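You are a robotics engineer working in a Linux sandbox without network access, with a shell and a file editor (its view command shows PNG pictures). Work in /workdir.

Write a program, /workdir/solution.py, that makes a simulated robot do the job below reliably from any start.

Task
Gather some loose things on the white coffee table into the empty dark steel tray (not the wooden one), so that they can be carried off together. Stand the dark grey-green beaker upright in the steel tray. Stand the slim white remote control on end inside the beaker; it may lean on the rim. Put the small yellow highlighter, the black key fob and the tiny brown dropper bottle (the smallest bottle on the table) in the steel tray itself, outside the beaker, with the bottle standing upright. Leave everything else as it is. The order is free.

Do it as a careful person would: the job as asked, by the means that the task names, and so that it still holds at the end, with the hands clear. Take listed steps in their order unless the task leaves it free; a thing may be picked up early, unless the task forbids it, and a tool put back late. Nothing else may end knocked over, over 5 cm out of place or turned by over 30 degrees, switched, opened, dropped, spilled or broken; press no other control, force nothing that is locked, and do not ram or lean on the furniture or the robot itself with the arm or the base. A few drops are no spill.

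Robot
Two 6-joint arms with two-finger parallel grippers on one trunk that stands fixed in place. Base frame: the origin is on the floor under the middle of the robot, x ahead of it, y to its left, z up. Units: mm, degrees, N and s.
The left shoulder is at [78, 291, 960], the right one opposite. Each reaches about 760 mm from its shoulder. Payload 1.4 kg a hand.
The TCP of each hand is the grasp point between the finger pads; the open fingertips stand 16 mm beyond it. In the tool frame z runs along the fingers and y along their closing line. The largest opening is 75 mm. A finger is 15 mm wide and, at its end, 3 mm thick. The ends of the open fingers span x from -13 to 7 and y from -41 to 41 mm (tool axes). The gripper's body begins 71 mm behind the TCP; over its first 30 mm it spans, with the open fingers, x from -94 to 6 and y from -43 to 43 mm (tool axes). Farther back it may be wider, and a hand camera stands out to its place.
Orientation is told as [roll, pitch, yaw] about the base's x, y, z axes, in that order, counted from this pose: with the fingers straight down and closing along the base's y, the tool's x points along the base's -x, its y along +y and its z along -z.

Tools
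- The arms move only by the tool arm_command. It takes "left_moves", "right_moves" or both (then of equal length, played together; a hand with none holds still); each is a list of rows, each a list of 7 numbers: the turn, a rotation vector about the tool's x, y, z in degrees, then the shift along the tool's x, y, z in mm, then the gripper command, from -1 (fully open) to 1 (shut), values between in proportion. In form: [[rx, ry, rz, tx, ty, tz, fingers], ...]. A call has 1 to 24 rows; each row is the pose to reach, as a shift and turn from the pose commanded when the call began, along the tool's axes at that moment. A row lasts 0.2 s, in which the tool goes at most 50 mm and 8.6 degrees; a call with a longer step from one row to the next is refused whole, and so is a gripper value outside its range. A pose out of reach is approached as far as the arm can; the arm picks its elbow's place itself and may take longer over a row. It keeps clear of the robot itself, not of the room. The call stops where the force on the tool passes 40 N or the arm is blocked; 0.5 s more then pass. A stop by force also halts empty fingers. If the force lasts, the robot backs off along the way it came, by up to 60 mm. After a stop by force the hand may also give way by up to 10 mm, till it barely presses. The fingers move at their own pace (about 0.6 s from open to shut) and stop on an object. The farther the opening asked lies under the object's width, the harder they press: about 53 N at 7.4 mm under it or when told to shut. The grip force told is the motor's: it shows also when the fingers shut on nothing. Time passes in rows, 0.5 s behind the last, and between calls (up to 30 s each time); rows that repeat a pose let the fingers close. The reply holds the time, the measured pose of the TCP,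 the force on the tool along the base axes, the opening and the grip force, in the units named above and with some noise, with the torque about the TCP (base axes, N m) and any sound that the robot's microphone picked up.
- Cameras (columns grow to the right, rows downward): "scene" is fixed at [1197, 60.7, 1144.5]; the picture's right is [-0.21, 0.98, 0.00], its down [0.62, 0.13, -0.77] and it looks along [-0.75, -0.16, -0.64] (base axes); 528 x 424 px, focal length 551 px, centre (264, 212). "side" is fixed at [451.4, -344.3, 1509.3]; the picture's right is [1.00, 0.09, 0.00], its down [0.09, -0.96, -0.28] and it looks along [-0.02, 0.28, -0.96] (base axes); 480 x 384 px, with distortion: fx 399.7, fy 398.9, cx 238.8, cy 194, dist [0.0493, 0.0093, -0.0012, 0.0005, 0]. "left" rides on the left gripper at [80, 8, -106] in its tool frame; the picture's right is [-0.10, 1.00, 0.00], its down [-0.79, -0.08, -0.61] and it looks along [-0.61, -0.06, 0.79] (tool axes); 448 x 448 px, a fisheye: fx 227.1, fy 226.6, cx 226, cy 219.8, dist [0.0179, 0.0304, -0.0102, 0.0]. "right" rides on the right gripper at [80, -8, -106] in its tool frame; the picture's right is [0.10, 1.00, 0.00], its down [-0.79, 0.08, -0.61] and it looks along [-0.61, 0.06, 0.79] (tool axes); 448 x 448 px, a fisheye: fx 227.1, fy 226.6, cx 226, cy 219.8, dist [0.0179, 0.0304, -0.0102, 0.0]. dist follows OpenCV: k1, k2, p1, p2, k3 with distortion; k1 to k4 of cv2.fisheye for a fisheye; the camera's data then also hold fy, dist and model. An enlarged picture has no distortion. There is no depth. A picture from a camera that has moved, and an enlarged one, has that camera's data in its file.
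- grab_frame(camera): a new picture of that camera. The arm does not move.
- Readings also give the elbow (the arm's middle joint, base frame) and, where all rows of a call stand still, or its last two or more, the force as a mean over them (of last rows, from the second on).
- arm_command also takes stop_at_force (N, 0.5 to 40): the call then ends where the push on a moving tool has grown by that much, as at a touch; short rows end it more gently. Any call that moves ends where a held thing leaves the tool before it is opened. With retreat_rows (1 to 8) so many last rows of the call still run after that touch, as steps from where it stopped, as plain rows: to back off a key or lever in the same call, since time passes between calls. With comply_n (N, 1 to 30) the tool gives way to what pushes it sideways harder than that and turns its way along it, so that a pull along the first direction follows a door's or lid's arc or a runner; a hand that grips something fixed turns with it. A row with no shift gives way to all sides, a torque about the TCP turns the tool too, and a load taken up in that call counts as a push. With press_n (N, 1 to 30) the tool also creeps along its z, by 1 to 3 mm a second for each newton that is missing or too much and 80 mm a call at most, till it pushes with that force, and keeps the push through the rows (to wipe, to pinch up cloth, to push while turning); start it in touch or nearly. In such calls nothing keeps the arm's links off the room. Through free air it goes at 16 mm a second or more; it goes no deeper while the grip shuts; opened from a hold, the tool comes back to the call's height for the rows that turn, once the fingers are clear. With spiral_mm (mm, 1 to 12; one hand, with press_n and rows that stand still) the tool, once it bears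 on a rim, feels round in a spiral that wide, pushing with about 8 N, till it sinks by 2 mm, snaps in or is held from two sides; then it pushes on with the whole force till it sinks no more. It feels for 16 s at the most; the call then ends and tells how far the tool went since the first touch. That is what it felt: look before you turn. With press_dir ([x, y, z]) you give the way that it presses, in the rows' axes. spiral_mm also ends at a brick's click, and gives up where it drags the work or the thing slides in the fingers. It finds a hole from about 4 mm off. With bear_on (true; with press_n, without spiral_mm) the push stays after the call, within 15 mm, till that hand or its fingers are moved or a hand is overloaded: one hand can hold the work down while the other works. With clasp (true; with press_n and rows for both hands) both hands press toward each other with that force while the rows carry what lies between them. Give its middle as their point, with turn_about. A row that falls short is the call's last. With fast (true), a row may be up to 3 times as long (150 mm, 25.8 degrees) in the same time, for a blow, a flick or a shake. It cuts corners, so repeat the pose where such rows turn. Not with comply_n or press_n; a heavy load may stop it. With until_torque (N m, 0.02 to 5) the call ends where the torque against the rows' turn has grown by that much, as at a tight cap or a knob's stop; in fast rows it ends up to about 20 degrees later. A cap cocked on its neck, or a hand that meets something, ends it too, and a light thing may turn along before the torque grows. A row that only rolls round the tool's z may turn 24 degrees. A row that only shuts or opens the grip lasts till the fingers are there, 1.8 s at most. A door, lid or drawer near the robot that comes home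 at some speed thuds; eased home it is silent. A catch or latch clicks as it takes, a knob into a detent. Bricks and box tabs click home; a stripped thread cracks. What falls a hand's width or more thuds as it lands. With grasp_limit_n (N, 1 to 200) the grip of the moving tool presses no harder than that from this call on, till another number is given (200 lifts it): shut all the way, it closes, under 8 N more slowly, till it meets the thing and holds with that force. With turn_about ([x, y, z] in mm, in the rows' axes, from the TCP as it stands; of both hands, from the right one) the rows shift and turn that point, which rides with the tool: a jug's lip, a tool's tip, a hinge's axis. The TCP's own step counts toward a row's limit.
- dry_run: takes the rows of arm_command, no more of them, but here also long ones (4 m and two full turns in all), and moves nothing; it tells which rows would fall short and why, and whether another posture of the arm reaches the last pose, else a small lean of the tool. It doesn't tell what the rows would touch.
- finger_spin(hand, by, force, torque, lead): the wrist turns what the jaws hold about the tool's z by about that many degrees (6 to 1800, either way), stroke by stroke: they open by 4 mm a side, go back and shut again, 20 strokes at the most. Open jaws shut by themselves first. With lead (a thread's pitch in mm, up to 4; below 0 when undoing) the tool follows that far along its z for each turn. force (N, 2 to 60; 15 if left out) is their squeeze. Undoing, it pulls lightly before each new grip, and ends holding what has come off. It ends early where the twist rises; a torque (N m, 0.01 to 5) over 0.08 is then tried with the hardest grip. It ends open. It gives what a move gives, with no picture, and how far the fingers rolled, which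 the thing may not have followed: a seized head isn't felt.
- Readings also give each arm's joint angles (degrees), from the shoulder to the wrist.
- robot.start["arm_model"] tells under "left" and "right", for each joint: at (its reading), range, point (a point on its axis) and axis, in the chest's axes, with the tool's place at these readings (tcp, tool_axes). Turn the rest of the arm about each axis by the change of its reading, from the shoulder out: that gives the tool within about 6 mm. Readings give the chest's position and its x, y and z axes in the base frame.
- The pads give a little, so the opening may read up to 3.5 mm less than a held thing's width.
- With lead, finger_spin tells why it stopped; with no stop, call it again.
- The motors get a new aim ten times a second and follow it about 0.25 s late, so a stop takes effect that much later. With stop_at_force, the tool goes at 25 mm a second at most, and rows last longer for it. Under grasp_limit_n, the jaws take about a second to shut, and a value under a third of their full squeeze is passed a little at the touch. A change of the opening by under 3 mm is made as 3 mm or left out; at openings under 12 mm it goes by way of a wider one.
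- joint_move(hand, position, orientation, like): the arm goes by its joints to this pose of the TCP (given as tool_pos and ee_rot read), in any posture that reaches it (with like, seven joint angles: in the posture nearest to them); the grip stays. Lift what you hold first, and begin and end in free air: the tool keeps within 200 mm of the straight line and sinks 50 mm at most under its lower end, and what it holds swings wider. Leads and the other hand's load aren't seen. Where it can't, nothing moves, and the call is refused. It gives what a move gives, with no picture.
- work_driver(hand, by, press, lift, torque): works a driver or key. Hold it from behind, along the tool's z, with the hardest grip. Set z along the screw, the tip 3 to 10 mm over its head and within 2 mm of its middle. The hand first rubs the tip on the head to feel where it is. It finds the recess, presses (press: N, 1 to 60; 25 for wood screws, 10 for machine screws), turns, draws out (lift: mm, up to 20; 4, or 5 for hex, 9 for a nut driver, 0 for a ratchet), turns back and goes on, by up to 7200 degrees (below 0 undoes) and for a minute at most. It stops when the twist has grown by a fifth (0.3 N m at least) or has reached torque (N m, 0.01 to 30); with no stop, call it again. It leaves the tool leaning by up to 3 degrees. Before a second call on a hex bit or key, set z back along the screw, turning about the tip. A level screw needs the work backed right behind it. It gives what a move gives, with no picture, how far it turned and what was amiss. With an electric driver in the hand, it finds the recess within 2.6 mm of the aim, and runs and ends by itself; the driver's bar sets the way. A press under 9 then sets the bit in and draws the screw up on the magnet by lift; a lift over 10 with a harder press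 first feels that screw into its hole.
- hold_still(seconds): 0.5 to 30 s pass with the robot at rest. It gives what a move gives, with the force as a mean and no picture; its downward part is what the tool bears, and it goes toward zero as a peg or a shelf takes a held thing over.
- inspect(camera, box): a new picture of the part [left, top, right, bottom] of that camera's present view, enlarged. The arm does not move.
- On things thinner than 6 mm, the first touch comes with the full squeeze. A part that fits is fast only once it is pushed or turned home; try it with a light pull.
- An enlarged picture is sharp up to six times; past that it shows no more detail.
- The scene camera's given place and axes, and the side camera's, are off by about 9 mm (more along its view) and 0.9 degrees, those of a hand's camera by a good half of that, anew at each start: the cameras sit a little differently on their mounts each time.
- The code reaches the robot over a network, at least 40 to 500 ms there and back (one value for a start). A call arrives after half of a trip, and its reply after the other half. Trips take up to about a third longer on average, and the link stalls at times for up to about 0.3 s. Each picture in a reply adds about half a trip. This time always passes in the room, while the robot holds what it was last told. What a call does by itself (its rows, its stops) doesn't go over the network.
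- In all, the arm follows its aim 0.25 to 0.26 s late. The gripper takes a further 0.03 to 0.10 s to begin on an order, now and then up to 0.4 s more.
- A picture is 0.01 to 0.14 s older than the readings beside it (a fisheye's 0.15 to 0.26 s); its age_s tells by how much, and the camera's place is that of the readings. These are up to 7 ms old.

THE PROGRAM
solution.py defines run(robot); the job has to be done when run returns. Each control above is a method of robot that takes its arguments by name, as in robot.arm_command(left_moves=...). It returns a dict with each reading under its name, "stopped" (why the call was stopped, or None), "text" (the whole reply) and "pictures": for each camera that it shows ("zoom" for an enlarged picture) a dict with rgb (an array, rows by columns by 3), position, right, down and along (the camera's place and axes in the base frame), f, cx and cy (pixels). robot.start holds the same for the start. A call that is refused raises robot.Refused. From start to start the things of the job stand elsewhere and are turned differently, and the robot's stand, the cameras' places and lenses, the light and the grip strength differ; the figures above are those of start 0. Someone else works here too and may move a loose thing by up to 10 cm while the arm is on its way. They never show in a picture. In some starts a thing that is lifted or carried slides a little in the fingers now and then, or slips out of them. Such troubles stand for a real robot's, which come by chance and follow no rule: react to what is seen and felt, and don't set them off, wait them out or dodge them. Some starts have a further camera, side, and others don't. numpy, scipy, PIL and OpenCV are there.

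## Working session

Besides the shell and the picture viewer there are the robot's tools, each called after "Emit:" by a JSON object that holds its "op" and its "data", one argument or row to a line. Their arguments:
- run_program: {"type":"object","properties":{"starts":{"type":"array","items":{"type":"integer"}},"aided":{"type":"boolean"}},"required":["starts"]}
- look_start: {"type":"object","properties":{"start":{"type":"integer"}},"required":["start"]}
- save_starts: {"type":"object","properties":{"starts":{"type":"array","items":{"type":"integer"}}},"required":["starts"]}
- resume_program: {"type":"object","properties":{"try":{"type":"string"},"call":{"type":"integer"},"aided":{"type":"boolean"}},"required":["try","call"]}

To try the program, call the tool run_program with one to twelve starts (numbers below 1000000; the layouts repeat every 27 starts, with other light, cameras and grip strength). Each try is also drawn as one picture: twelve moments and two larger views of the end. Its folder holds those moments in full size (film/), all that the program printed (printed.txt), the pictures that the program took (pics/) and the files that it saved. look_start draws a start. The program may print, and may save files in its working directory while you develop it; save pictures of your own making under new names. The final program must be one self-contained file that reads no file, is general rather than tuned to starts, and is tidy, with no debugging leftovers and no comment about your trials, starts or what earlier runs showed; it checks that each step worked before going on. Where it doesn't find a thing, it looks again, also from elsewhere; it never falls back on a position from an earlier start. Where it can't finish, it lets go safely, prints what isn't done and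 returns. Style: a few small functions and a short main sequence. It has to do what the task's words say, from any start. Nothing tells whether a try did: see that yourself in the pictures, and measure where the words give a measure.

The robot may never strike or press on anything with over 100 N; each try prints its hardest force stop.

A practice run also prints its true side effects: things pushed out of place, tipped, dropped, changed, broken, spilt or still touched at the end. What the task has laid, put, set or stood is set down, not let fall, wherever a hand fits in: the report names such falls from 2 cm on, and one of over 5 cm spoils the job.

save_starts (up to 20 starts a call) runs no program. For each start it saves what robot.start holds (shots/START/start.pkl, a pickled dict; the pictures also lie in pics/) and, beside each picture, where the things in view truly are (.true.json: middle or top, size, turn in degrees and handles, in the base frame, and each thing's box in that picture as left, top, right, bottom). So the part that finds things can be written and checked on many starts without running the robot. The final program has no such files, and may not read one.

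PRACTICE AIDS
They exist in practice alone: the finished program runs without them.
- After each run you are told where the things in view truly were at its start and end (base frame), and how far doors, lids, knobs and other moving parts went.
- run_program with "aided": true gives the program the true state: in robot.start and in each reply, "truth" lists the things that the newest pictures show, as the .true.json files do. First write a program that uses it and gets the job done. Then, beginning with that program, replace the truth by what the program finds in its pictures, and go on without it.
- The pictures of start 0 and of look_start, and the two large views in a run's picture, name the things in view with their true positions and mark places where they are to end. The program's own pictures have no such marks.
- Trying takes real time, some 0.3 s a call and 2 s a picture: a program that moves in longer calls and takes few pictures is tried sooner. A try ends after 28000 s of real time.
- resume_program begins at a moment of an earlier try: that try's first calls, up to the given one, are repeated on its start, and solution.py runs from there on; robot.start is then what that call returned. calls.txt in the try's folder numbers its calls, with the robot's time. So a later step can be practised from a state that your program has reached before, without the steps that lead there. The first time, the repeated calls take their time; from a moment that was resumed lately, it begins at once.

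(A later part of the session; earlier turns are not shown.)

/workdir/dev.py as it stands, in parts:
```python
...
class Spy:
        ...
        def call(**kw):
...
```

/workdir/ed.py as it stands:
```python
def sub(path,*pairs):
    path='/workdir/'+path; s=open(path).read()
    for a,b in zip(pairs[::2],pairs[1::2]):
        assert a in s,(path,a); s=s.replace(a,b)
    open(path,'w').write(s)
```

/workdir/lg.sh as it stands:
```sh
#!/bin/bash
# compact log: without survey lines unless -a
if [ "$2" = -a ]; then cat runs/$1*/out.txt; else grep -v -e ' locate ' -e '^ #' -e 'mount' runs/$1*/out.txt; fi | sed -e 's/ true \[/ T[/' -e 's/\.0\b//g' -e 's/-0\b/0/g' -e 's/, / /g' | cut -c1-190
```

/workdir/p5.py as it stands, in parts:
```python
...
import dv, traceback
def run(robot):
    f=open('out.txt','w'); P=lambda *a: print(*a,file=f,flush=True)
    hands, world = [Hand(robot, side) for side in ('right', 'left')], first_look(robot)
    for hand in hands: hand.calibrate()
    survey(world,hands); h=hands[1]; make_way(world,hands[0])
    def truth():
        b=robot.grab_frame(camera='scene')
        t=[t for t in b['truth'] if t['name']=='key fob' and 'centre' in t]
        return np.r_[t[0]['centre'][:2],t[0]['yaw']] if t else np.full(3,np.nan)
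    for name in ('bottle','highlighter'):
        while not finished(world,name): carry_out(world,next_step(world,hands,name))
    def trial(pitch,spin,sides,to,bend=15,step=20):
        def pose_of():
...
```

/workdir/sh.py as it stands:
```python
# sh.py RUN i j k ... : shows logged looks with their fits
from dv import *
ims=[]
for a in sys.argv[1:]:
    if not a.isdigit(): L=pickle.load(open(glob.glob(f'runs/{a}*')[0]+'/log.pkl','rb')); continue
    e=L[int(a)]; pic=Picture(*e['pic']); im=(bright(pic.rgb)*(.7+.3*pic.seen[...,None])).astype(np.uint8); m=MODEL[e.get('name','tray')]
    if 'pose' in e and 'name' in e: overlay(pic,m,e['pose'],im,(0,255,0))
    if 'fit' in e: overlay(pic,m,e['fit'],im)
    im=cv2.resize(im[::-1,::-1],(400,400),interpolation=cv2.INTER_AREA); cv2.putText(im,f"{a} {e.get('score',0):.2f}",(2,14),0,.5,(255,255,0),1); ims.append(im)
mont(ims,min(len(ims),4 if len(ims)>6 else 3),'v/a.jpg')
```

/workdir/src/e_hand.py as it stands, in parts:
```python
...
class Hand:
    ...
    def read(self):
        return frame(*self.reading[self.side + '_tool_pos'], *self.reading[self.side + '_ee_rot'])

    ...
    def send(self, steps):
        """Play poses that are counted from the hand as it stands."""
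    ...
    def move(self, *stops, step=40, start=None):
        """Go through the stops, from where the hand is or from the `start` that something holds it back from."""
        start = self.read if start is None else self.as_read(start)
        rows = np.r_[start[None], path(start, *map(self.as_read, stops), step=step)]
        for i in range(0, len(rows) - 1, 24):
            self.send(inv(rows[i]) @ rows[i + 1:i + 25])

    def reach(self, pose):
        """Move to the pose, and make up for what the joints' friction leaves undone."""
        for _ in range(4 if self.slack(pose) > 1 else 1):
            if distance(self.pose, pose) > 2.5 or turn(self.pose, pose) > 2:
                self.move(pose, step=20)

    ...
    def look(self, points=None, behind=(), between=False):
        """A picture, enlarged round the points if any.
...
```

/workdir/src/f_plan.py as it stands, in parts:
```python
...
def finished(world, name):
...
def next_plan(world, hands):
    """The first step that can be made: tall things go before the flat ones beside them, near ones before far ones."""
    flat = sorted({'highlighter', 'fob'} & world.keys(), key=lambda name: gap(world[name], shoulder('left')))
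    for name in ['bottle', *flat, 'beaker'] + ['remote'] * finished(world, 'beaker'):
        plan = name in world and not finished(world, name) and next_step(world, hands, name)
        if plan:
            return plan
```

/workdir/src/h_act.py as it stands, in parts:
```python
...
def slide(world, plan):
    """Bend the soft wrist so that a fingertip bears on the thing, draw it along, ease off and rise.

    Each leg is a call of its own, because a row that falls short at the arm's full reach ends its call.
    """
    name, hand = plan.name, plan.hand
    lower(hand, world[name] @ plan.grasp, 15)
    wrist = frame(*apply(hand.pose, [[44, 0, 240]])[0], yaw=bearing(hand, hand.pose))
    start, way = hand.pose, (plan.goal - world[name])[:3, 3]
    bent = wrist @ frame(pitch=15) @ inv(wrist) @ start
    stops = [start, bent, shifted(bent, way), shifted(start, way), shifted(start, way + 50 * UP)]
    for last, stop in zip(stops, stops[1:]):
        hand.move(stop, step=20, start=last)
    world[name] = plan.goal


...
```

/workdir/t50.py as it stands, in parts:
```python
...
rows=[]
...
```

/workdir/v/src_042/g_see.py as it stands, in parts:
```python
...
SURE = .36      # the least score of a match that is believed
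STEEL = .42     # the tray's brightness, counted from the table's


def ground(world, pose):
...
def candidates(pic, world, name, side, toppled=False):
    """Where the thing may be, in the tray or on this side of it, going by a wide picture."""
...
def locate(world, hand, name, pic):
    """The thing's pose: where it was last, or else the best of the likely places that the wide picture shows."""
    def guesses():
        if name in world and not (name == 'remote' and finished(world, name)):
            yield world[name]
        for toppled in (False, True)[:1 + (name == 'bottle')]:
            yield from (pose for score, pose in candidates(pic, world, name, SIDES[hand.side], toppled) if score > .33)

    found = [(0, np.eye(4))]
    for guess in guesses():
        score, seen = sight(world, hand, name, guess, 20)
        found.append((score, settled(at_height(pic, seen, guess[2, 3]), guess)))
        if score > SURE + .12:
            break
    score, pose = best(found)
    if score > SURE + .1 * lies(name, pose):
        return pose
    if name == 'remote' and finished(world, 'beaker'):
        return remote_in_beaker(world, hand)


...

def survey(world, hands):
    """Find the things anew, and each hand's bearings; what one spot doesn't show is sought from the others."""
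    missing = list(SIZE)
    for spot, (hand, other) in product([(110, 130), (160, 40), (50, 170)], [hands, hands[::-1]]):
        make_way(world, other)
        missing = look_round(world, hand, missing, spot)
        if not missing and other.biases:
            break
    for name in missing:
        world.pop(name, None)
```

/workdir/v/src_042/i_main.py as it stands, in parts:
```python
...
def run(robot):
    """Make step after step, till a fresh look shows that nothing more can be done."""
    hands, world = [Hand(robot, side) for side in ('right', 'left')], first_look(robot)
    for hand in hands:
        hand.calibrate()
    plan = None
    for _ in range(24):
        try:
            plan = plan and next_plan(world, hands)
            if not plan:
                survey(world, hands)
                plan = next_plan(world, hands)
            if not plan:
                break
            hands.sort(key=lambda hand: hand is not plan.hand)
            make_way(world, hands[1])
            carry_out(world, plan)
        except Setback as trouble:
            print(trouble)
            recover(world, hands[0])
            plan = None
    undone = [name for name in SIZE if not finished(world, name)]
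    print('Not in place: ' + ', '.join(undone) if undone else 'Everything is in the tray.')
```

Emit:
{"op": "run_program", "data": {
  "starts": [400,130,263,265,252,245,159,144],
  "aided": false
}}

```text
start 400: the program ran to its end; ended at 523 s after 424 calls; force stops 0; side effects: none; picture: runs/055_start400/film.png
truly, at the start (base frame, mm): dark green beaker middle [615.0, -319.0, 479.0], turned 22.0 degrees; steel tray top [495.0, 18.0, 427.0], turned 90.0 degrees; remote control middle [378.0, -308.0, 433.0], turned -101.0 degrees; tea cup top [615.0, -319.0, 430.0], turned 22.0 degrees; small highlighter middle [410.0, 234.0, 431.0], turned -44.0 degrees; key fob middle [641.0, 231.0, 432.0], turned 14.0 degrees; dropper bottle middle [330.0, 190.0, 459.0], turned -90.0 degrees; lid middle [330.0, 190.0, 488.0], turned -90.0 degrees; tall red tea tin lid middle [417.0, 385.0, 667.0], turned -92.0 degrees; tall red tea tin middle [417.0, 385.0, 569.0], turned -92.0 degrees; round red tea caddy lid middle [586.0, 374.0, 634.0], turned -90.0 degrees; steel tray middle [495.0, 18.0, 449.0], turned 90.0 degrees; orange tea tin lid middle [414.0, 479.0, 630.0], turned -92.0 degrees; round red tea caddy middle [586.0, 374.0, 548.0], turned -90.0 degrees; slim red tea caddy lid middle [539.0, 462.0, 614.0], turned -90.0 degrees; orange tea tin middle [414.0, 479.0, 548.0], turned -92.0 degrees
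truly, at the end (base frame, mm): dark green beaker middle [558.0, -22.0, 483.0], turned 20.0 degrees; steel tray top [495.0, 18.0, 427.0], turned 90.0 degrees; remote control middle [566.0, -20.0, 501.0], turned 7.0 degrees; tea cup top [558.0, -22.0, 434.0], turned 20.0 degrees; small highlighter middle [366.0, 11.0, 435.0], turned -81.0 degrees; key fob middle [422.0, 65.0, 436.0], turned -41.0 degrees; dropper bottle middle [502.0, 77.0, 463.0], turned -72.0 degrees; tall red tea tin lid middle [417.0, 385.0, 667.0], turned -92.0 degrees; orange tea tin lid middle [414.0, 479.0, 630.0], turned -92.0 degrees; tall red tea tin middle [417.0, 385.0, 569.0], turned -92.0 degrees; round red tea caddy lid middle [586.0, 374.0, 634.0], turned -90.0 degrees; slim red tea caddy lid middle [539.0, 462.0, 614.0], turned -90.0 degrees; orange tea tin middle [414.0, 479.0, 548.0], turned -92.0 degrees; slim red tea caddy middle [539.0, 462.0, 537.0], turned -90.0 degrees; round red tea caddy middle [586.0, 374.0, 548.0], turned -90.0 degrees; pack of plasters middle [381.0, 578.0, 511.0], turned -86.0 degrees
truly, parts that move: coffee table drawer slides from 0 (shut) to 320 (open) mm: 0 at the start, 0 to 0 on the way, 0 at the end
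the highlighter is not where it was
Everything is in the tray.

start 130: the program ran to its end; ended at 367 s after 277 calls; force stops 0; side effects: none; picture: runs/055_start130/film.png
truly, at the start (base frame, mm): dark green beaker middle [615.0, -319.0, 479.0], turned 22.0 degrees; steel tray top [495.0, 18.0, 427.0], turned 90.0 degrees; remote control middle [378.0, -308.0, 433.0], turned -101.0 degrees; tea cup top [615.0, -319.0, 430.0], turned 22.0 degrees; small highlighter middle [410.0, 234.0, 431.0], turned -44.0 degrees; key fob middle [641.0, 231.0, 432.0], turned 14.0 degrees; dropper bottle middle [330.0, 190.0, 459.0], turned -90.0 degrees; lid middle [330.0, 190.0, 488.0], turned -90.0 degrees; tall red tea tin lid middle [417.0, 385.0, 667.0], turned -92.0 degrees; steel tray middle [495.0, 18.0, 449.0], turned 90.0 degrees; tall red tea tin middle [417.0, 385.0, 569.0], turned -92.0 degrees; round red tea caddy lid middle [586.0, 374.0, 634.0], turned -90.0 degrees; round red tea caddy middle [586.0, 374.0, 548.0], turned -90.0 degrees; orange tea tin lid middle [414.0, 479.0, 630.0], turned -92.0 degrees; orange tea tin middle [414.0, 479.0, 548.0], turned -92.0 degrees; slim red tea caddy middle [539.0, 462.0, 537.0], turned -90.0 degrees
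truly, at the end (base frame, mm): dark green beaker middle [555.0, -6.0, 483.0], turned 79.0 degrees; steel tray top [495.0, 18.0, 427.0], turned 90.0 degrees; remote control middle [562.0, -6.0, 501.0], turned 176.0 degrees; tea cup top [555.0, -6.0, 434.0], turned 79.0 degrees; small highlighter middle [367.0, 16.0, 435.0], turned 56.0 degrees; key fob middle [641.0, 231.0, 432.0], turned 14.0 degrees; dropper bottle middle [330.0, 190.0, 459.0], turned -90.0 degrees; tall red tea tin lid middle [417.0, 385.0, 667.0], turned -92.0 degrees; lid middle [330.0, 190.0, 488.0], turned -90.0 degrees; tall red tea tin middle [417.0, 385.0, 569.0], turned -92.0 degrees; round red tea caddy lid middle [586.0, 374.0, 634.0], turned -90.0 degrees; orange tea tin lid middle [414.0, 479.0, 630.0], turned -92.0 degrees; slim red tea caddy lid middle [539.0, 462.0, 614.0], turned -90.0 degrees; steel tray middle [495.0, 18.0, 449.0], turned 90.0 degrees; round red tea caddy middle [586.0, 374.0, 548.0], turned -90.0 degrees; orange tea tin middle [414.0, 479.0, 548.0], turned -92.0 degrees
Not in place: fob, bottle

start 263: the program ran to its end; ended at 588 s after 537 calls; force stops 0; side effects: none; picture: runs/055_start263/film.png
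truly, at the start (base frame, mm): dark green beaker middle [637.0, -360.0, 479.0], turned -138.0 degrees; steel tray top [501.0, -103.0, 427.0], turned 91.0 degrees; remote control middle [393.0, -425.0, 433.0], turned -43.0 degrees; tea cup top [637.0, -360.0, 430.0], turned -138.0 degrees; small highlighter middle [427.0, 160.0, 431.0], turned 92.0 degrees; key fob middle [649.0, 181.0, 432.0], turned -33.0 degrees; dropper bottle middle [380.0, 140.0, 459.0], turned -90.0 degrees; lid middle [380.0, 140.0, 488.0], turned -90.0 degrees; tall red tea tin lid middle [467.0, 335.0, 667.0], turned -92.0 degrees; steel tray middle [501.0, -103.0, 449.0], turned 91.0 degrees; tall red tea tin middle [467.0, 335.0, 569.0], turned -92.0 degrees; orange tea tin lid middle [464.0, 429.0, 630.0], turned -92.0 degrees; round red tea caddy lid middle [636.0, 324.0, 634.0], turned -90.0 degrees
truly, at the end (base frame, mm): dark green beaker middle [563.0, -121.0, 483.0], turned -159.0 degrees; steel tray top [501.0, -104.0, 427.0], turned 91.0 degrees; remote control middle [561.0, -118.0, 501.0], turned -55.0 degrees; tea cup top [563.0, -121.0, 434.0], turned -159.0 degrees; small highlighter middle [382.0, -112.0, 435.0], turned -58.0 degrees; key fob middle [441.0, -68.0, 436.0], turned -39.0 degrees; dropper bottle middle [439.0, -163.0, 463.0], turned -26.0 degrees; tall red tea tin lid middle [467.0, 335.0, 667.0], turned -92.0 degrees; orange tea tin lid middle [464.0, 429.0, 630.0], turned -92.0 degrees; tall red tea tin middle [467.0, 335.0, 569.0], turned -92.0 degrees; lid middle [439.0, -163.0, 492.0], turned -26.0 degrees; round red tea caddy lid middle [636.0, 324.0, 634.0], turned -90.0 degrees; slim red tea caddy lid middle [589.0, 412.0, 614.0], turned -90.0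 degrees; orange tea tin middle [464.0, 429.0, 548.0], turned -92.0 degrees; round red tea caddy middle [636.0, 324.0, 548.0], turned -90.0 degrees; steel tray middle [501.0, -104.0, 449.0], turned 91.0 degrees
Everything is in the tray.

start 265: the program ran to its end; ended at 519 s after 449 calls; force stops 0; side effects: none; picture: runs/055_start265/film.png
truly, at the start (base frame, mm): dark green beaker middle [615.0, -319.0, 479.0], turned 22.0 degrees; steel tray top [495.0, 18.0, 427.0], turned 90.0 degrees; remote control middle [378.0, -308.0, 433.0], turned -101.0 degrees; tea cup top [615.0, -319.0, 430.0], turned 22.0 degrees; small highlighter middle [410.0, 234.0, 431.0], turned -44.0 degrees; key fob middle [641.0, 231.0, 432.0], turned 14.0 degrees; dropper bottle middle [330.0, 190.0, 459.0], turned -90.0 degrees; lid middle [330.0, 190.0, 488.0], turned -90.0 degrees; tall red tea tin lid middle [417.0, 385.0, 667.0], turned -92.0 degrees; steel tray middle [495.0, 18.0, 449.0], turned 90.0 degrees; tall red tea tin middle [417.0, 385.0, 569.0], turned -92.0 degrees; round red tea caddy lid middle [586.0, 374.0, 634.0], turned -90.0 degrees; round red tea caddy middle [586.0, 374.0, 548.0], turned -90.0 degrees; orange tea tin lid middle [414.0, 479.0, 630.0], turned -92.0 degrees; slim red tea caddy lid middle [539.0, 461.0, 614.0], turned -90.0 degrees; orange tea tin middle [414.0, 479.0, 548.0], turned -92.0 degrees
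truly, at the end (base frame, mm): dark green beaker middle [558.0, -9.0, 483.0], turned 81.0 degrees; steel tray top [495.0, 18.0, 427.0], turned 90.0 degrees; remote control middle [565.0, -7.0, 501.0], turned -170.0 degrees; tea cup top [558.0, -9.0, 434.0], turned 81.0 degrees; small highlighter middle [375.0, 21.0, 435.0], turned 60.0 degrees; key fob middle [458.0, -36.0, 436.0], turned -39.0 degrees; dropper bottle middle [500.0, 74.0, 463.0], turned -49.0 degrees; tall red tea tin lid middle [417.0, 385.0, 667.0], turned -92.0 degrees; lid middle [500.0, 74.0, 492.0], turned -49.0 degrees; tall red tea tin middle [417.0, 385.0, 569.0], turned -92.0 degrees; round red tea caddy lid middle [586.0, 374.0, 634.0], turned -90.0 degrees; orange tea tin lid middle [414.0, 479.0, 630.0], turned -92.0 degrees; steel tray middle [495.0, 18.0, 449.0], turned 90.0 degrees; slim red tea caddy lid middle [539.0, 461.0, 614.0], turned -90.0 degrees; round red tea caddy middle [586.0, 374.0, 548.0], turned -90.0 degrees; orange tea tin middle [414.0, 479.0, 548.0], turned -92.0 degrees
Everything is in the tray.

start 252: the program ran to its end; ended at 505 s after 427 calls; force stops 0; side effects: none; picture: runs/055_start252/film.png
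truly, at the start (base frame, mm): dark green beaker middle [507.0, -287.0, 479.0], turned 88.0 degrees; steel tray top [490.0, -90.0, 427.0], turned -90.0 degrees; remote control middle [378.0, -354.0, 433.0], turned 65.0 degrees; tea cup top [507.0, -287.0, 430.0], turned 88.0 degrees; small highlighter middle [445.0, 104.0, 431.0], turned 33.0 degrees; key fob middle [648.0, 141.0, 432.0], turned 11.0 degrees; dropper bottle middle [330.0, 140.0, 459.0], turned -90.0 degrees; tall red tea tin lid middle [417.0, 335.0, 667.0], turned -92.0 degrees; lid middle [330.0, 140.0, 488.0], turned -90.0 degrees; tall red tea tin middle [417.0, 335.0, 569.0], turned -92.0 degrees; round red tea caddy lid middle [586.0, 324.0, 634.0], turned -90.0 degrees; orange tea tin lid middle [414.0, 429.0, 630.0], turned -92.0 degrees; steel tray middle [490.0, -90.0, 449.0], turned -90.0 degrees; round red tea caddy middle [586.0, 324.0, 548.0], turned -90.0 degrees; slim red tea caddy lid middle [539.0, 411.0, 614.0], turned -90.0 degrees; orange tea tin middle [414.0, 429.0, 548.0], turned -92.0 degrees
truly, at the end (base frame, mm): dark green beaker middle [540.0, -115.0, 483.0], turned 52.0 degrees; steel tray top [490.0, -90.0, 427.0], turned -90.0 degrees; remote control middle [542.0, -117.0, 501.0], turned 145.0 degrees; tea cup top [540.0, -115.0, 434.0], turned 52.0 degrees; small highlighter middle [373.0, -96.0, 435.0], turned -81.0 degrees; key fob middle [404.0, -27.0, 436.0], turned -7.0 degrees; dropper bottle middle [470.0, -19.0, 463.0], turned -127.0 degrees; lid middle [470.0, -19.0, 492.0], turned -127.0 degrees; tall red tea tin lid middle [417.0, 335.0, 667.0], turned -92.0 degrees; round red tea caddy lid middle [586.0, 324.0, 634.0], turned -90.0 degrees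; tall red tea tin middle [417.0, 335.0, 569.0], turned -92.0 degrees; steel tray middle [490.0, -90.0, 449.0], turned -90.0 degrees; orange tea tin lid middle [414.0, 429.0, 630.0], turned -92.0 degrees; round red tea caddy middle [586.0, 324.0, 548.0], turned -90.0 degrees; slim red tea caddy lid middle [539.0, 411.0, 614.0], turned -90.0 degrees
the highlighter is not where it was
Everything is in the tray.

start 245: the program ran to its end; ended at 622 s after 467 calls; force stops 0; side effects: none; picture: runs/055_start245/film.png
truly, at the start (base frame, mm): dark green beaker middle [533.0, -295.0, 479.0], turned -57.0 degrees; steel tray top [540.0, 10.0, 427.0], turned -90.0 degrees; remote control middle [382.0, -277.0, 433.0], turned -121.0 degrees; tea cup top [533.0, -295.0, 430.0], turned -57.0 degrees; small highlighter middle [470.0, 229.0, 431.0], turned 76.0 degrees; key fob middle [648.0, 282.0, 432.0], turned 61.0 degrees; dropper bottle middle [380.0, 240.0, 459.0], turned -90.0 degrees; lid middle [380.0, 240.0, 488.0], turned -90.0 degrees; tall red tea tin lid middle [467.0, 435.0, 667.0], turned -92.0 degrees; tall red tea tin middle [467.0, 435.0, 569.0], turned -92.0 degrees; steel tray middle [540.0, 10.0, 449.0], turned -90.0 degrees; round red tea caddy lid middle [636.0, 424.0, 634.0], turned -90.0 degrees; orange tea tin lid middle [464.0, 529.0, 630.0], turned -92.0 degrees; round red tea caddy middle [636.0, 424.0, 548.0], turned -90.0 degrees; slim red tea caddy lid middle [589.0, 512.0, 614.0], turned -90.0 degrees; orange tea tin middle [464.0, 529.0, 548.0], turned -92.0 degrees
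truly, at the end (base frame, mm): dark green beaker middle [568.0, -27.0, 483.0], turned 5.0 degrees; steel tray top [540.0, 10.0, 427.0], turned -90.0 degrees; remote control middle [568.0, -24.0, 501.0], turned -90.0 degrees; tea cup top [568.0, -27.0, 434.0], turned 5.0 degrees; small highlighter middle [431.0, 6.0, 435.0], turned -61.0 degrees; key fob middle [428.0, 71.0, 436.0], turned -1.0 degrees; dropper bottle middle [510.0, 78.0, 463.0], turned -87.0 degrees; tall red tea tin lid middle [467.0, 435.0, 667.0], turned -92.0 degrees; orange tea tin lid middle [464.0, 529.0, 630.0], turned -92.0 degrees; tall red tea tin middle [467.0, 435.0, 569.0], turned -92.0 degrees; round red tea caddy lid middle [636.0, 424.0, 634.0], turned -90.0 degrees; slim red tea caddy lid middle [589.0, 512.0, 614.0], turned -90.0 degrees; orange tea tin middle [464.0, 529.0, 548.0], turned -92.0 degrees; lid middle [510.0, 78.0, 492.0], turned -87.0 degrees; round red tea caddy middle [636.0, 424.0, 548.0], turned -90.0 degrees; steel tray middle [540.0, 10.0, 449.0], turned -90.0 degrees
the left arm was stopped: stopped in row 2 (left hand): the held thing left the tool; the commanded pose is now the measured one
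Everything is in the tray.

start 159: the program ran to its end; ended at 570 s after 491 calls; force stops 0; side effects: none; picture: runs/055_start159/film.png
truly, at the start (base frame, mm): dark green beaker middle [585.0, -223.0, 479.0], turned 78.0 degrees; steel tray top [572.0, 2.0, 427.0], turned 91.0 degrees; remote control middle [444.0, -289.0, 433.0], turned -132.0 degrees; tea cup top [585.0, -223.0, 430.0], turned 78.0 degrees; small highlighter middle [563.0, 201.0, 431.0], turned 74.0 degrees; key fob middle [618.0, 221.0, 432.0], turned 82.0 degrees; dropper bottle middle [380.0, 240.0, 459.0], turned -90.0 degrees; lid middle [380.0, 240.0, 488.0], turned -90.0 degrees; tall red tea tin lid middle [467.0, 435.0, 667.0], turned -92.0 degrees; tall red tea tin middle [467.0, 435.0, 569.0], turned -92.0 degrees; round red tea caddy lid middle [636.0, 424.0, 634.0], turned -90.0 degrees; orange tea tin lid middle [464.0, 529.0, 630.0], turned -92.0 degrees; round red tea caddy middle [636.0, 424.0, 548.0], turned -90.0 degrees; slim red tea caddy lid middle [589.0, 512.0, 614.0], turned -90.0 degrees; steel tray middle [572.0, 2.0, 449.0], turned 91.0 degrees; orange tea tin middle [464.0, 529.0, 548.0], turned -92.0 degrees
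truly, at the end (base frame, mm): dark green beaker middle [604.0, -37.0, 483.0], turned 138.0 degrees; steel tray top [572.0, 2.0, 427.0], turned 91.0 degrees; remote control middle [602.0, -35.0, 501.0], turned 127.0 degrees; tea cup top [604.0, -37.0, 434.0], turned 138.0 degrees; small highlighter middle [451.0, -1.0, 435.0], turned -77.0 degrees; key fob middle [474.0, 57.0, 436.0], turned -39.0 degrees; dropper bottle middle [530.0, 69.0, 463.0], turned -107.0 degrees; tall red tea tin lid middle [467.0, 435.0, 667.0], turned -92.0 degrees; orange tea tin lid middle [464.0, 529.0, 630.0], turned -92.0 degrees; tall red tea tin middle [467.0, 435.0, 569.0], turned -92.0 degrees; round red tea caddy lid middle [636.0, 424.0, 634.0], turned -90.0 degrees; slim red tea caddy lid middle [589.0, 512.0, 614.0], turned -90.0 degrees; lid middle [530.0, 69.0, 492.0], turned -107.0 degrees; orange tea tin middle [464.0, 529.0, 548.0], turned -92.0 degrees; steel tray middle [572.0, 2.0, 449.0], turned 91.0 degrees; round red tea caddy middle [636.0, 424.0, 548.0], turned -90.0 degrees
the highlighter did not come to rest as it should
the remote is not where it was
Everything is in the tray.

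start 144: the program ran to its end; ended at 531 s after 414 calls; force stops 0; side effects: none; picture: runs/055_start144/film.png
truly, at the start (base frame, mm): dark green beaker middle [507.0, -287.0, 479.0], turned 88.0 degrees; steel tray top [490.0, -90.0, 427.0], turned -90.0 degrees; remote control middle [378.0, -354.0, 433.0], turned 65.0 degrees; tea cup top [507.0, -287.0, 430.0], turned 88.0 degrees; small highlighter middle [445.0, 104.0, 431.0], turned 33.0 degrees; key fob middle [648.0, 141.0, 432.0], turned 11.0 degrees; dropper bottle middle [330.0, 140.0, 459.0], turned -90.0 degrees; lid middle [330.0, 140.0, 488.0], turned -90.0 degrees; tall red tea tin lid middle [417.0, 335.0, 667.0], turned -92.0 degrees; tall red tea tin middle [417.0, 335.0, 569.0], turned -92.0 degrees; steel tray middle [490.0, -90.0, 449.0], turned -90.0 degrees; round red tea caddy lid middle [586.0, 324.0, 634.0], turned -90.0 degrees; orange tea tin lid middle [414.0, 429.0, 630.0], turned -92.0 degrees; round red tea caddy middle [586.0, 324.0, 548.0], turned -90.0 degrees; slim red tea caddy lid middle [539.0, 411.0, 614.0], turned -90.0 degrees; orange tea tin middle [414.0, 429.0, 548.0], turned -92.0 degrees
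truly, at the end (base frame, mm): dark green beaker middle [558.0, -123.0, 483.0], turned 35.0 degrees; steel tray top [490.0, -90.0, 427.0], turned -90.0 degrees; remote control middle [563.0, -123.0, 501.0], turned 176.0 degrees; tea cup top [558.0, -123.0, 434.0], turned 35.0 degrees; small highlighter middle [364.0, -89.0, 435.0], turned -77.0 degrees; key fob middle [394.0, -34.0, 436.0], turned -40.0 degrees; dropper bottle middle [466.0, -27.0, 463.0], turned -130.0 degrees; tall red tea tin lid middle [417.0, 335.0, 667.0], turned -92.0 degrees; orange tea tin lid middle [414.0, 429.0, 630.0], turned -92.0 degrees; tall red tea tin middle [417.0, 335.0, 569.0], turned -92.0 degrees; round red tea caddy lid middle [586.0, 324.0, 634.0], turned -90.0 degrees; slim red tea caddy lid middle [539.0, 411.0, 614.0], turned -90.0 degrees; orange tea tin middle [414.0, 429.0, 548.0], turned -92.0 degrees; round red tea caddy middle [586.0, 324.0, 548.0], turned -90.0 degrees; lid middle [466.0, -27.0, 492.0], turned -130.0 degrees; slim red tea caddy middle [539.0, 411.0, 537.0], turned -90.0 degrees
the beaker is not where it was
Everything is in the tray.
```

```bash
cd /workdir; ./lg.sh 055_start130 -a | grep -v -e replan -e ' lower ' -e check_load -e afar | cut -c1-150 | head -70; grep -h SHORT runs/055*/out.txt | cut -c1-190 | head -50; grep -c OK t5_out.txt; grep FAIL t5_out.txt
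```

```text
right mount [-8.1 -3 6.3]
left mount [-7.4 0.3 9]
 #0 c15 tray 0.64 [486 33 475 1 -1 2]
  #1 c18 locate beak 0.73 [603 -328 479 1 0 0] d[-1.6 1 0.1 0.9 0.4 0] 
  #2 c20 locate remo 0.71 [368 -319 434 -1 1 -100] d[0.3 0.6 0.4 1.1 1.3 0.2] 
  #3 c22 locate fob 0.18 [347 125 464 -14 4 178] d[0.8 -19.3 31.7 14 -3.5 -2.8] 
  #4 c24 locate high 0.35 [262 -337 467 -1 -14 -91] d[0.5 15.2 35.8 -14 1.1 0.1] 
  #5 c26 locate high 0.33 [265 -257 508 0 -5 -92] d[0.2 2.8 77.3 -5 0.2 0.3] 
  #6 c28 locate high 0.33 [263 -283 515 0 6 87] d[0.4 29.4 84.1 -6.4 0.3 0.3] 
 #7 c41 tray 0.62 [475 36 455 1 4 3]
  #8 c44 locate fob 0.79 [609 216 439 2 1 14] d[-5 0.7 6.4 2 1.6 0.1] 
  #9 c46 locate high 0.77 [395 223 435 -1 3 -43] d[0.5 0.2 3.6 1.3 2.8 1.7] 
  #10 c48 locate bott 0.36 [315 181 467 6 1 0] d[-2 1.7 6.4 6 1 0] 
  #11 c50 locate bott 0.27 [581 210 483 -4 8 0] d[-17.2 -3.9 22.6 -3.8 7.9 0.2] 
  #12 c52 locate bott 0.47 [571 208 504 -38 73 -25] d[-46.4 -9.9 65.1 -7 -15.6 0.2] 
  #13 c54 locate bott 0.24 [396 225 425 -76 88 -121] d[4.4 2.4 -13.6 -1.6 1 0.2] 
c54 t224 PLAN left highlighter tray_places cost 7 from [395 225 441 0 0 -43] to [366 -1 445 0 0 60]
  #14 c60 approach high 0.61 [393 224 433 0 -1 -44] d[-3.1 1 2.4 -1.1 -1 0.6] 
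  #18 c111 confirm high 0.73 [361 7 433 0 3 56] d[-6.3 6 -2 -2.4 1.7 -3.9] 
c118 t419 PLAN right beaker tray_places cost 5 from [587 -292 527 -5 -20 17] to [498 -25 531 -5 -20 77]
  #19 c125 approach beak 0.76 [613 -341 480 -1 -1 0] d[10.1 -13.3 0.6 0.9 0.9 0] 
  #23 c168 confirm beak 0.77 [544 -16 486 0 -1 58] d[6.1 2.7 3.1 0.9 -1 0] 
c168 t578 PLAN right remote in_beaker cost 4 from [377 -271 442 0 10 80] to [536 -17 551 0 -80 10]
  #24 c179 approach remo 0.77 [368 -320 431 3 -2 -101] d[0.3 0 -2 -2.1 -2.2 0.3] 
   SHORT 197 20 rows row 16 (row 16: joint 4 at its end ; short by 3 mm and 3 degrees) travel:31 insert:149 carry_out:13
   SHORT 198 4 rows row 1 (row 1: joint 4 at its end ; short by 6 mm and 5 degrees) reach:83 travel:32 insert:149
  #27 c202 insert beak 0.35 [559 -8 477 -1 -2 58] d[15.7 7.7 -6.3 1 -2.1 0] 
  #29 c213 insert beak 0.54 [530 -26 491 -1 -1 58] d[-13.5 -10.2 7.7 0.5 -1.5 0] 
 #30 c251 tray 0.56 [477 13 475 0 0 0]
  #31 c254 locate beak 0.59 [545 -17 481 0 -1 58] d[1 -1.4 -1.8 1.2 0.6 0] 
  #32 c256 locate remo 0.19 [575 -90 431 6 -2 -178] d[2.9 0.6 -2.6 -5.9 1.7 2.1] 
  #33 c258 remote end 0.30 
  #34 c260 locate high 0.75 [356 5 433 -5 4 56] d[-5 -2.4 -2.2 -6 -1.6 0.2] 
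 #35 c270 tray 0.54 [485 6 471 -2 -1 0]
  #36 c273 locate remo 0.05 [636 222 419 -9 -9 -169] d[0.1 1.9 -14.7 7.3 10.6 1.2] 
  #37 c275 locate remo 0.28 [388 105 455 -15 6 -179] d[17.2 4.3 21.7 14.7 -5.8 -1] 
  #38 c277 remote end 0.70 
>> Not in place: fob bottle
end c277 t979 cpu102 {'grab_frame': 39 'hold_still': 156 'inspect': 47 'arm_command': 599}
   SHORT 197 20 rows row 16 (row 16: joint 4 at its end ; short by 3.0 mm and 3.0 degrees) travel:31 insert:149 carry_out:13
   SHORT 198 4 rows row 1 (row 1: joint 4 at its end ; short by 6.0 mm and 5.0 degrees) reach:83 travel:32 insert:149
   SHORT 176 1 rows row 1 (row 1: joint 2 at its end ; short by 3.0 mm and 0.0 degrees) lower:48 slide:172 carry_out:10
   SHORT 178 1 rows row 1 (row 1: joint 2 at its end ; short by 5.0 mm and 0.0 degrees) lower:48 slide:172 carry_out:10
   SHORT 424 5 rows row 2 (row 2: joint 4 at its end ; short by 9.0 mm and 7.0 degrees) travel:31 insert:149 carry_out:13
   SHORT 425 4 rows row 1 (row 1: joint 4 at its end ; short by 3.0 mm and 3.0 degrees) reach:83 travel:32 insert:149
   SHORT 177 1 rows row 1 (row 1: joint 2 at its end ; short by 4.0 mm and 0.0 degrees) lower:48 slide:172 carry_out:10
   SHORT 331 13 rows row 3 (row 3: the arm can't take that pose from this posture; short by 5.0 mm and 3.0 degrees) travel:31 insert:149 carry_out:13
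   SHORT 332 10 rows row 1 (row 1: the arm can't take that pose from this posture; short by 6.0 mm and 3.0 degrees) reach:83 travel:32 insert:149
   SHORT 175 1 rows row 1 (row 1: joint 2 at its end ; short by 4.0 mm and 0.0 degrees) lower:48 slide:172 carry_out:10
   SHORT 460 21 rows row 20 (row 20: joint 4 at its end ; short by 12.0 mm and 6.0 degrees) travel:31 insert:149 carry_out:13
   SHORT 461 2 rows row 2 (row 2: joint 4 at its end ; short by 5.0 mm and 5.0 degrees) reach:83 travel:32 insert:149
   SHORT 186 1 rows row 1 (row 1: joint 2 at its end ; short by 5.0 mm and 0.0 degrees) lower:48 slide:172 carry_out:10
   SHORT 376 19 rows row 16 (row 16: joint 4 at its end ; short by 9.0 mm and 6.0 degrees) travel:31 insert:149 carry_out:13
   SHORT 377 4 rows row 1 (row 1: joint 4 at its end ; short by 5.0 mm and 4.0 degrees) reach:83 travel:32 insert:149
   SHORT 205 1 rows row 1 (row 1: joint 2 at its end ; short by 4.0 mm and 0.0 degrees) lower:48 slide:172 carry_out:10
   SHORT 356 24 rows row 19 (row 19: joint 4 at its end ; short by 11.0 mm and 6.0 degrees) travel:31 insert:149 carry_out:13
   SHORT 357 5 rows row 1 (row 1: joint 4 at its end ; short by 5.0 mm and 3.0 degrees) reach:83 travel:32 insert:149
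81
```

```bash
cd /workdir && python sh.py 055_start130 7 10 12 && grep -h 'locate bott' runs/0{25,26,28,34,35,40,55}*/out.txt | awk '{print $5}' | sort -n | awk '{h[int($1*20)]++} END{for(i=0;i<20;i++) printf "%.2f:%d ", i/20, h[i]; print ""}'
```

```text
0.00:0 0.05:1 0.10:0 0.15:11 0.20:34 0.25:15 0.30:5 0.35:2 0.40:1 0.45:2 0.50:12 0.55:69 0.60:20 0.65:20 0.70:19 0.75:8 0.80:3 0.85:1 0.90:0 0.95:0 
```

View /workdir/v/a.jpg

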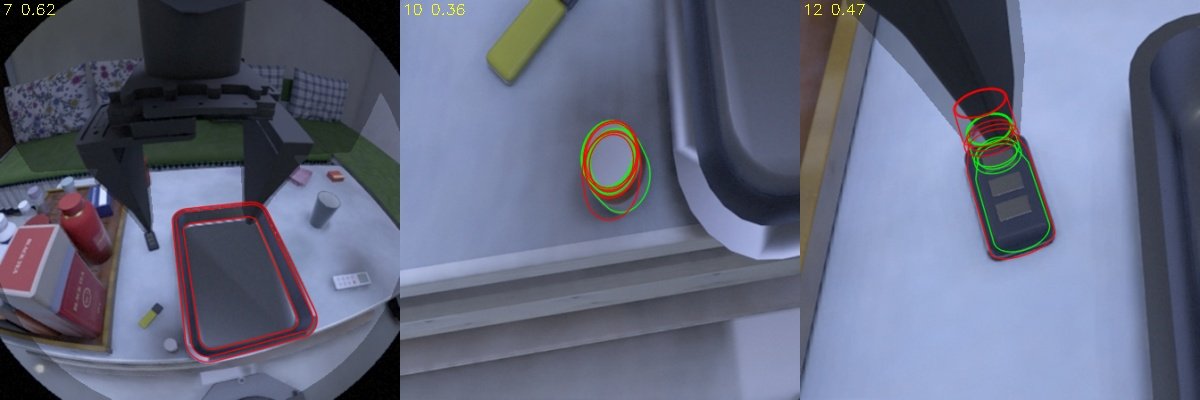

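```bash
cd /workdir && python - <<'E'
from ed import sub
sub('src/e_hand.py','''            self.send(inv(rows[i]) @ rows[i + 1:i + 25])
''','''            self.send(inv(rows[i]) @ rows[i + 1:i + 25])
            if 'out of reach' in self.reading['text']:
                break
''','''        """Go through the stops, from where the hand is or from the `start` that something holds it back from."""
''','''        """Go through the stops, from where the hand is or from the `start` that something holds it back from.

        The move ends at a row that falls short.
        """
''')
sub('src/h_act.py','''    Each leg is a call of its own, because a row that falls short at the arm's full reach ends its call.
''','''    Each leg is a move of its own, because the bend may fall short at the arm's full reach.
''')
sub('src/g_see.py','''    """The thing's pose: where it was last, or else the best of the likely places that the wide picture shows."""
    def guesses():
''','''    """The thing's pose: where it was last, or else the best of the free places that the wide picture points to."""
    def free(pose):
        return all(gap(pose, world[other]) > 20 for other in SIZE.keys() & world.keys() - {name})

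    def guesses():
''','''            yield from (pose for score, pose in candidates(pic, world, name, SIDES[hand.side], toppled) if score > .33)
''','''            likely = candidates(pic, world, name, SIDES[hand.side], toppled)
            yield from (pose for score, pose in likely if score > .33 and free(pose))
''','''def survey(world, hands):
''','''def survey(world, hands, spots):
''','product([(110, 130), (160, 40), (50, 170)], [hands, hands[::-1]])','product(spots, [hands, hands[::-1]])',
'''STEEL = .42     # the tray's brightness, counted from the table's
''','''STEEL = .42     # the tray's brightness, counted from the table's
LOOKOUTS = [(110, 130), (160, 40), (50, 170)]       # how far back from the tray's middle and aside a hand looks down
''')
sub('src/i_main.py','''def run(robot):
''','''def undone(world):
    return [name for name in SIZE if not finished(world, name)]


def fresh_plan(world, hands):
    """The next step after a new look. If there is none, what is still undone is sought afresh from other spots."""
    for spots in (LOOKOUTS, LOOKOUTS[1:]):
        survey(world, hands, spots)
        plan = next_plan(world, hands)
        if plan or not undone(world):
            return plan
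        for name in undone(world):
            world.pop(name, None)


def run(robot):
''','''            plan = plan and next_plan(world, hands)
            if not plan:
                survey(world, hands)
                plan = next_plan(world, hands)
            if not plan:
''','''            plan = plan and next_plan(world, hands) or fresh_plan(world, hands)
            if not plan:
''','''    undone = [name for name in SIZE if not finished(world, name)]
    print('Not in place: ' + ', '.join(undone) if undone else 'Everything is in the tray.')''',
'''    print('Not in place: ' + ', '.join(undone(world)) if undone(world) else 'Everything is in the tray.')''')
E
sed -i 's/survey(world,hands)/survey(world,hands,LOOKOUTS)/g' p5.py; grep -n 'survey(' *.py | grep -v solution | head; python t50.py | grep '^055'; ./lg.sh 055_start159 | grep -A14 'PLAN left highlighter nearer' | cut -c1-170 | head -40
```

```text
p5.py:7:    survey(world,hands,LOOKOUTS); h=hands[1]; make_way(world,hands[0])
p5.py:26:            if s<SURE: survey(world,hands,LOOKOUTS); continue
p5.py:41:        else: survey(world,hands,LOOKOUTS)
055  144 l fob  r580 [629. 189. 460.] down [-77   0 -64] off -11.8 3.1 3.7   t s2   OK   -13.0 0.6
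055  159 l high r520 [572. 208. 458.] down [-56   0 -83] off 2.3 -0.9 -7.9   t s9   FAIL 526 207 goal 447 214
055  159 l fob  r550 [608. 254. 461.] down [-67   0 -74] off 2.7 -0.3 1.8    t s4   OK   -15.2 -0.9
055  245 l fob  r537 [597. 287. 460.] down [-72   0 -69] off 2.7 0.1 -4.2    t s2   OK   -8.8 0.3
055  252 l fob  r560 [605. 170. 460.] down [-77   0 -64] off -3.8 1.1 -0.1   t s1   OK   -16.0 -3.7
055  263 l fob  r553 [597. 167. 460.] down [-72   0 -69] off -6.5 1.1 -1.2   t s2   OK   -16.2 -3.8
055  265 l fob  r570 [626. 230. 482.] down [-36  62 -69] off -4.2 0.7 0.1    t s3   OK   -0.6 -4.1
055  265 l fob  r398 [449. 218. 481.] down [-34  58 -74] off 2.5 -0.6 -2.8   t s19  OK   -1.1 -0.9
055  400 l fob  r585 [639. 219. 483.] down [-39  66 -64] off -2.5 0.2 -0.8   t s2   OK   9.8 -4.9
c103 t363 PLAN left highlighter nearer_places cost 18 from [572 208 458 0 -34 -13] to [462 248 458 0 -34 -13]
  #17 c113 approach high 0.67 [569 189 436 -7 -1 75] d[2.1 -4.6 4.8 0.8 -6.9 0.3] 
  c136 lower [572 208 458 0 -34 -14] off [2.3 0.9 -7.9] touch slack 9 -1/6 -1/5 -2/9 -2/6 -1/6 -1/4 -1/-1 -1/-3
  #18 touch [570 208 448 0 -37 -14]
   slid [447 214 431 0 0 75] 2/11 44/-5
  #19 c145 confirm high 0.28 [476 177 409 20 -3 80] d[29 -36.4 -21.5 9 18 7.5] 
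>> the highlighter did not come to rest as it should
   recover at [438 231 564 0 -34 -14] opening 74.9
    left afar 0.49 [580 -7 473 0 0 2] bias [-7.4 11.8 -7.3] [0.5 1.5 3] 
c162 t498 PLAN left highlighter tray_places cost 6 from [522 206 442 0 -30 26] to [454 -9 446 0 -30 -78]
  #24 c169 approach high 0.68 [529 207 435 1 0 27] d[1.4 -2 4.3 0.8 0.4 0.9] 
  c186 lower [522 206 442 0 -30 27] off [0.8 0.7 3.5] touch slack 15 -4/3 -24/6 -4/4 -2/4 -2/9 0/10 0/14 1/1
   replan cost 1 hand [454 -9 446 0 -30 -78] thing [455 -16 435 0 0 -78] bias [-6.7 10.8 -5.1]
  #25 afar 0.43 [581 -7 473 0 0 1]
   replan cost 1 hand [454 -9 446 0 -30 -78] thing [455 -16 435 0 0 -78] bias [-6.7 10.8 -5.1]
```

```bash
cd /workdir && python sh.py 055_start159 17 18 19 026_start159 $(grep -m1 ' touch \[' runs/026_start159/out.txt | sed 's/ *#\([0-9]*\).*/\1/') 026_start161 $(grep ' touch \[' runs/026_start161/out.txt | tail -1| sed 's/ *#\([0-9]*\).*/\1/') 028_start175 $(grep -m1 ' touch \[' runs/028_start175/out.txt | sed 's/ *#\([0-9]*\).*/\1/'); grep -h ' lower ' runs/055_start159/out.txt | sed -n 3p; grep -c . t5_out.txt; python - <<'E'
import re
L=open('/workdir/runs/055_start159/out.txt').read().split('\n')
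print([l for l in L if 'touch [' in l or 'c136' in l])
E
```

```text
  c136 lower [572 208 458 0 -34 -14] off [2.3 -0.9 -7.9] touch slack 9 -1/6 -1/5 -2/9 -2/6 -1/6 -1/4 -1/-1 -1/-3
81
['  c136 lower [572 208 458 0 -34 -14] off [2.3 -0.9 -7.9] touch slack 9 -1/6 -1/5 -2/9 -2/6 -1/6 -1/4 -1/-1 -1/-3', '  #18 touch [570 208 448 0 -37 -14]', '  #28 touch [610 253 462 -1 -43 24]']
```

View /workdir/v/a.jpg

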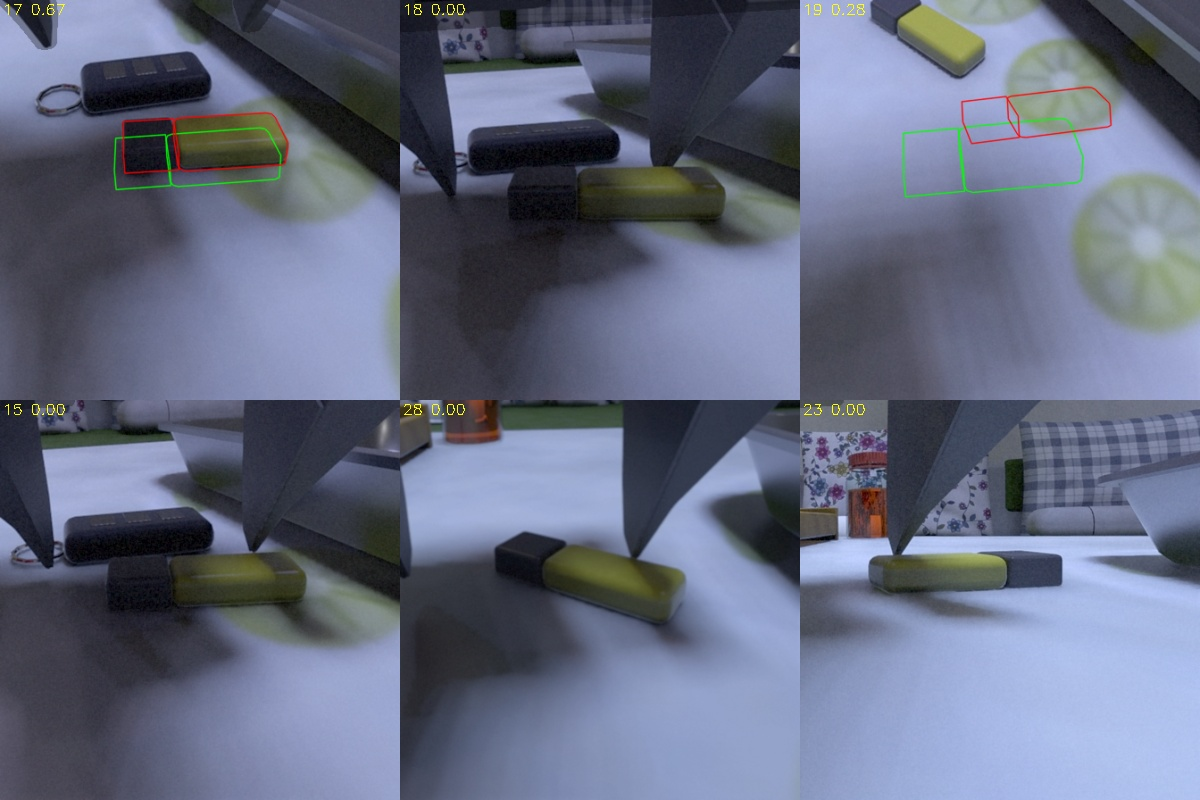

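```bash
cd /workdir; cp -r src v/src_056; cat solution.py
```

```text
import sys; sys.path.insert(0,'/workdir')
from dev import run
```

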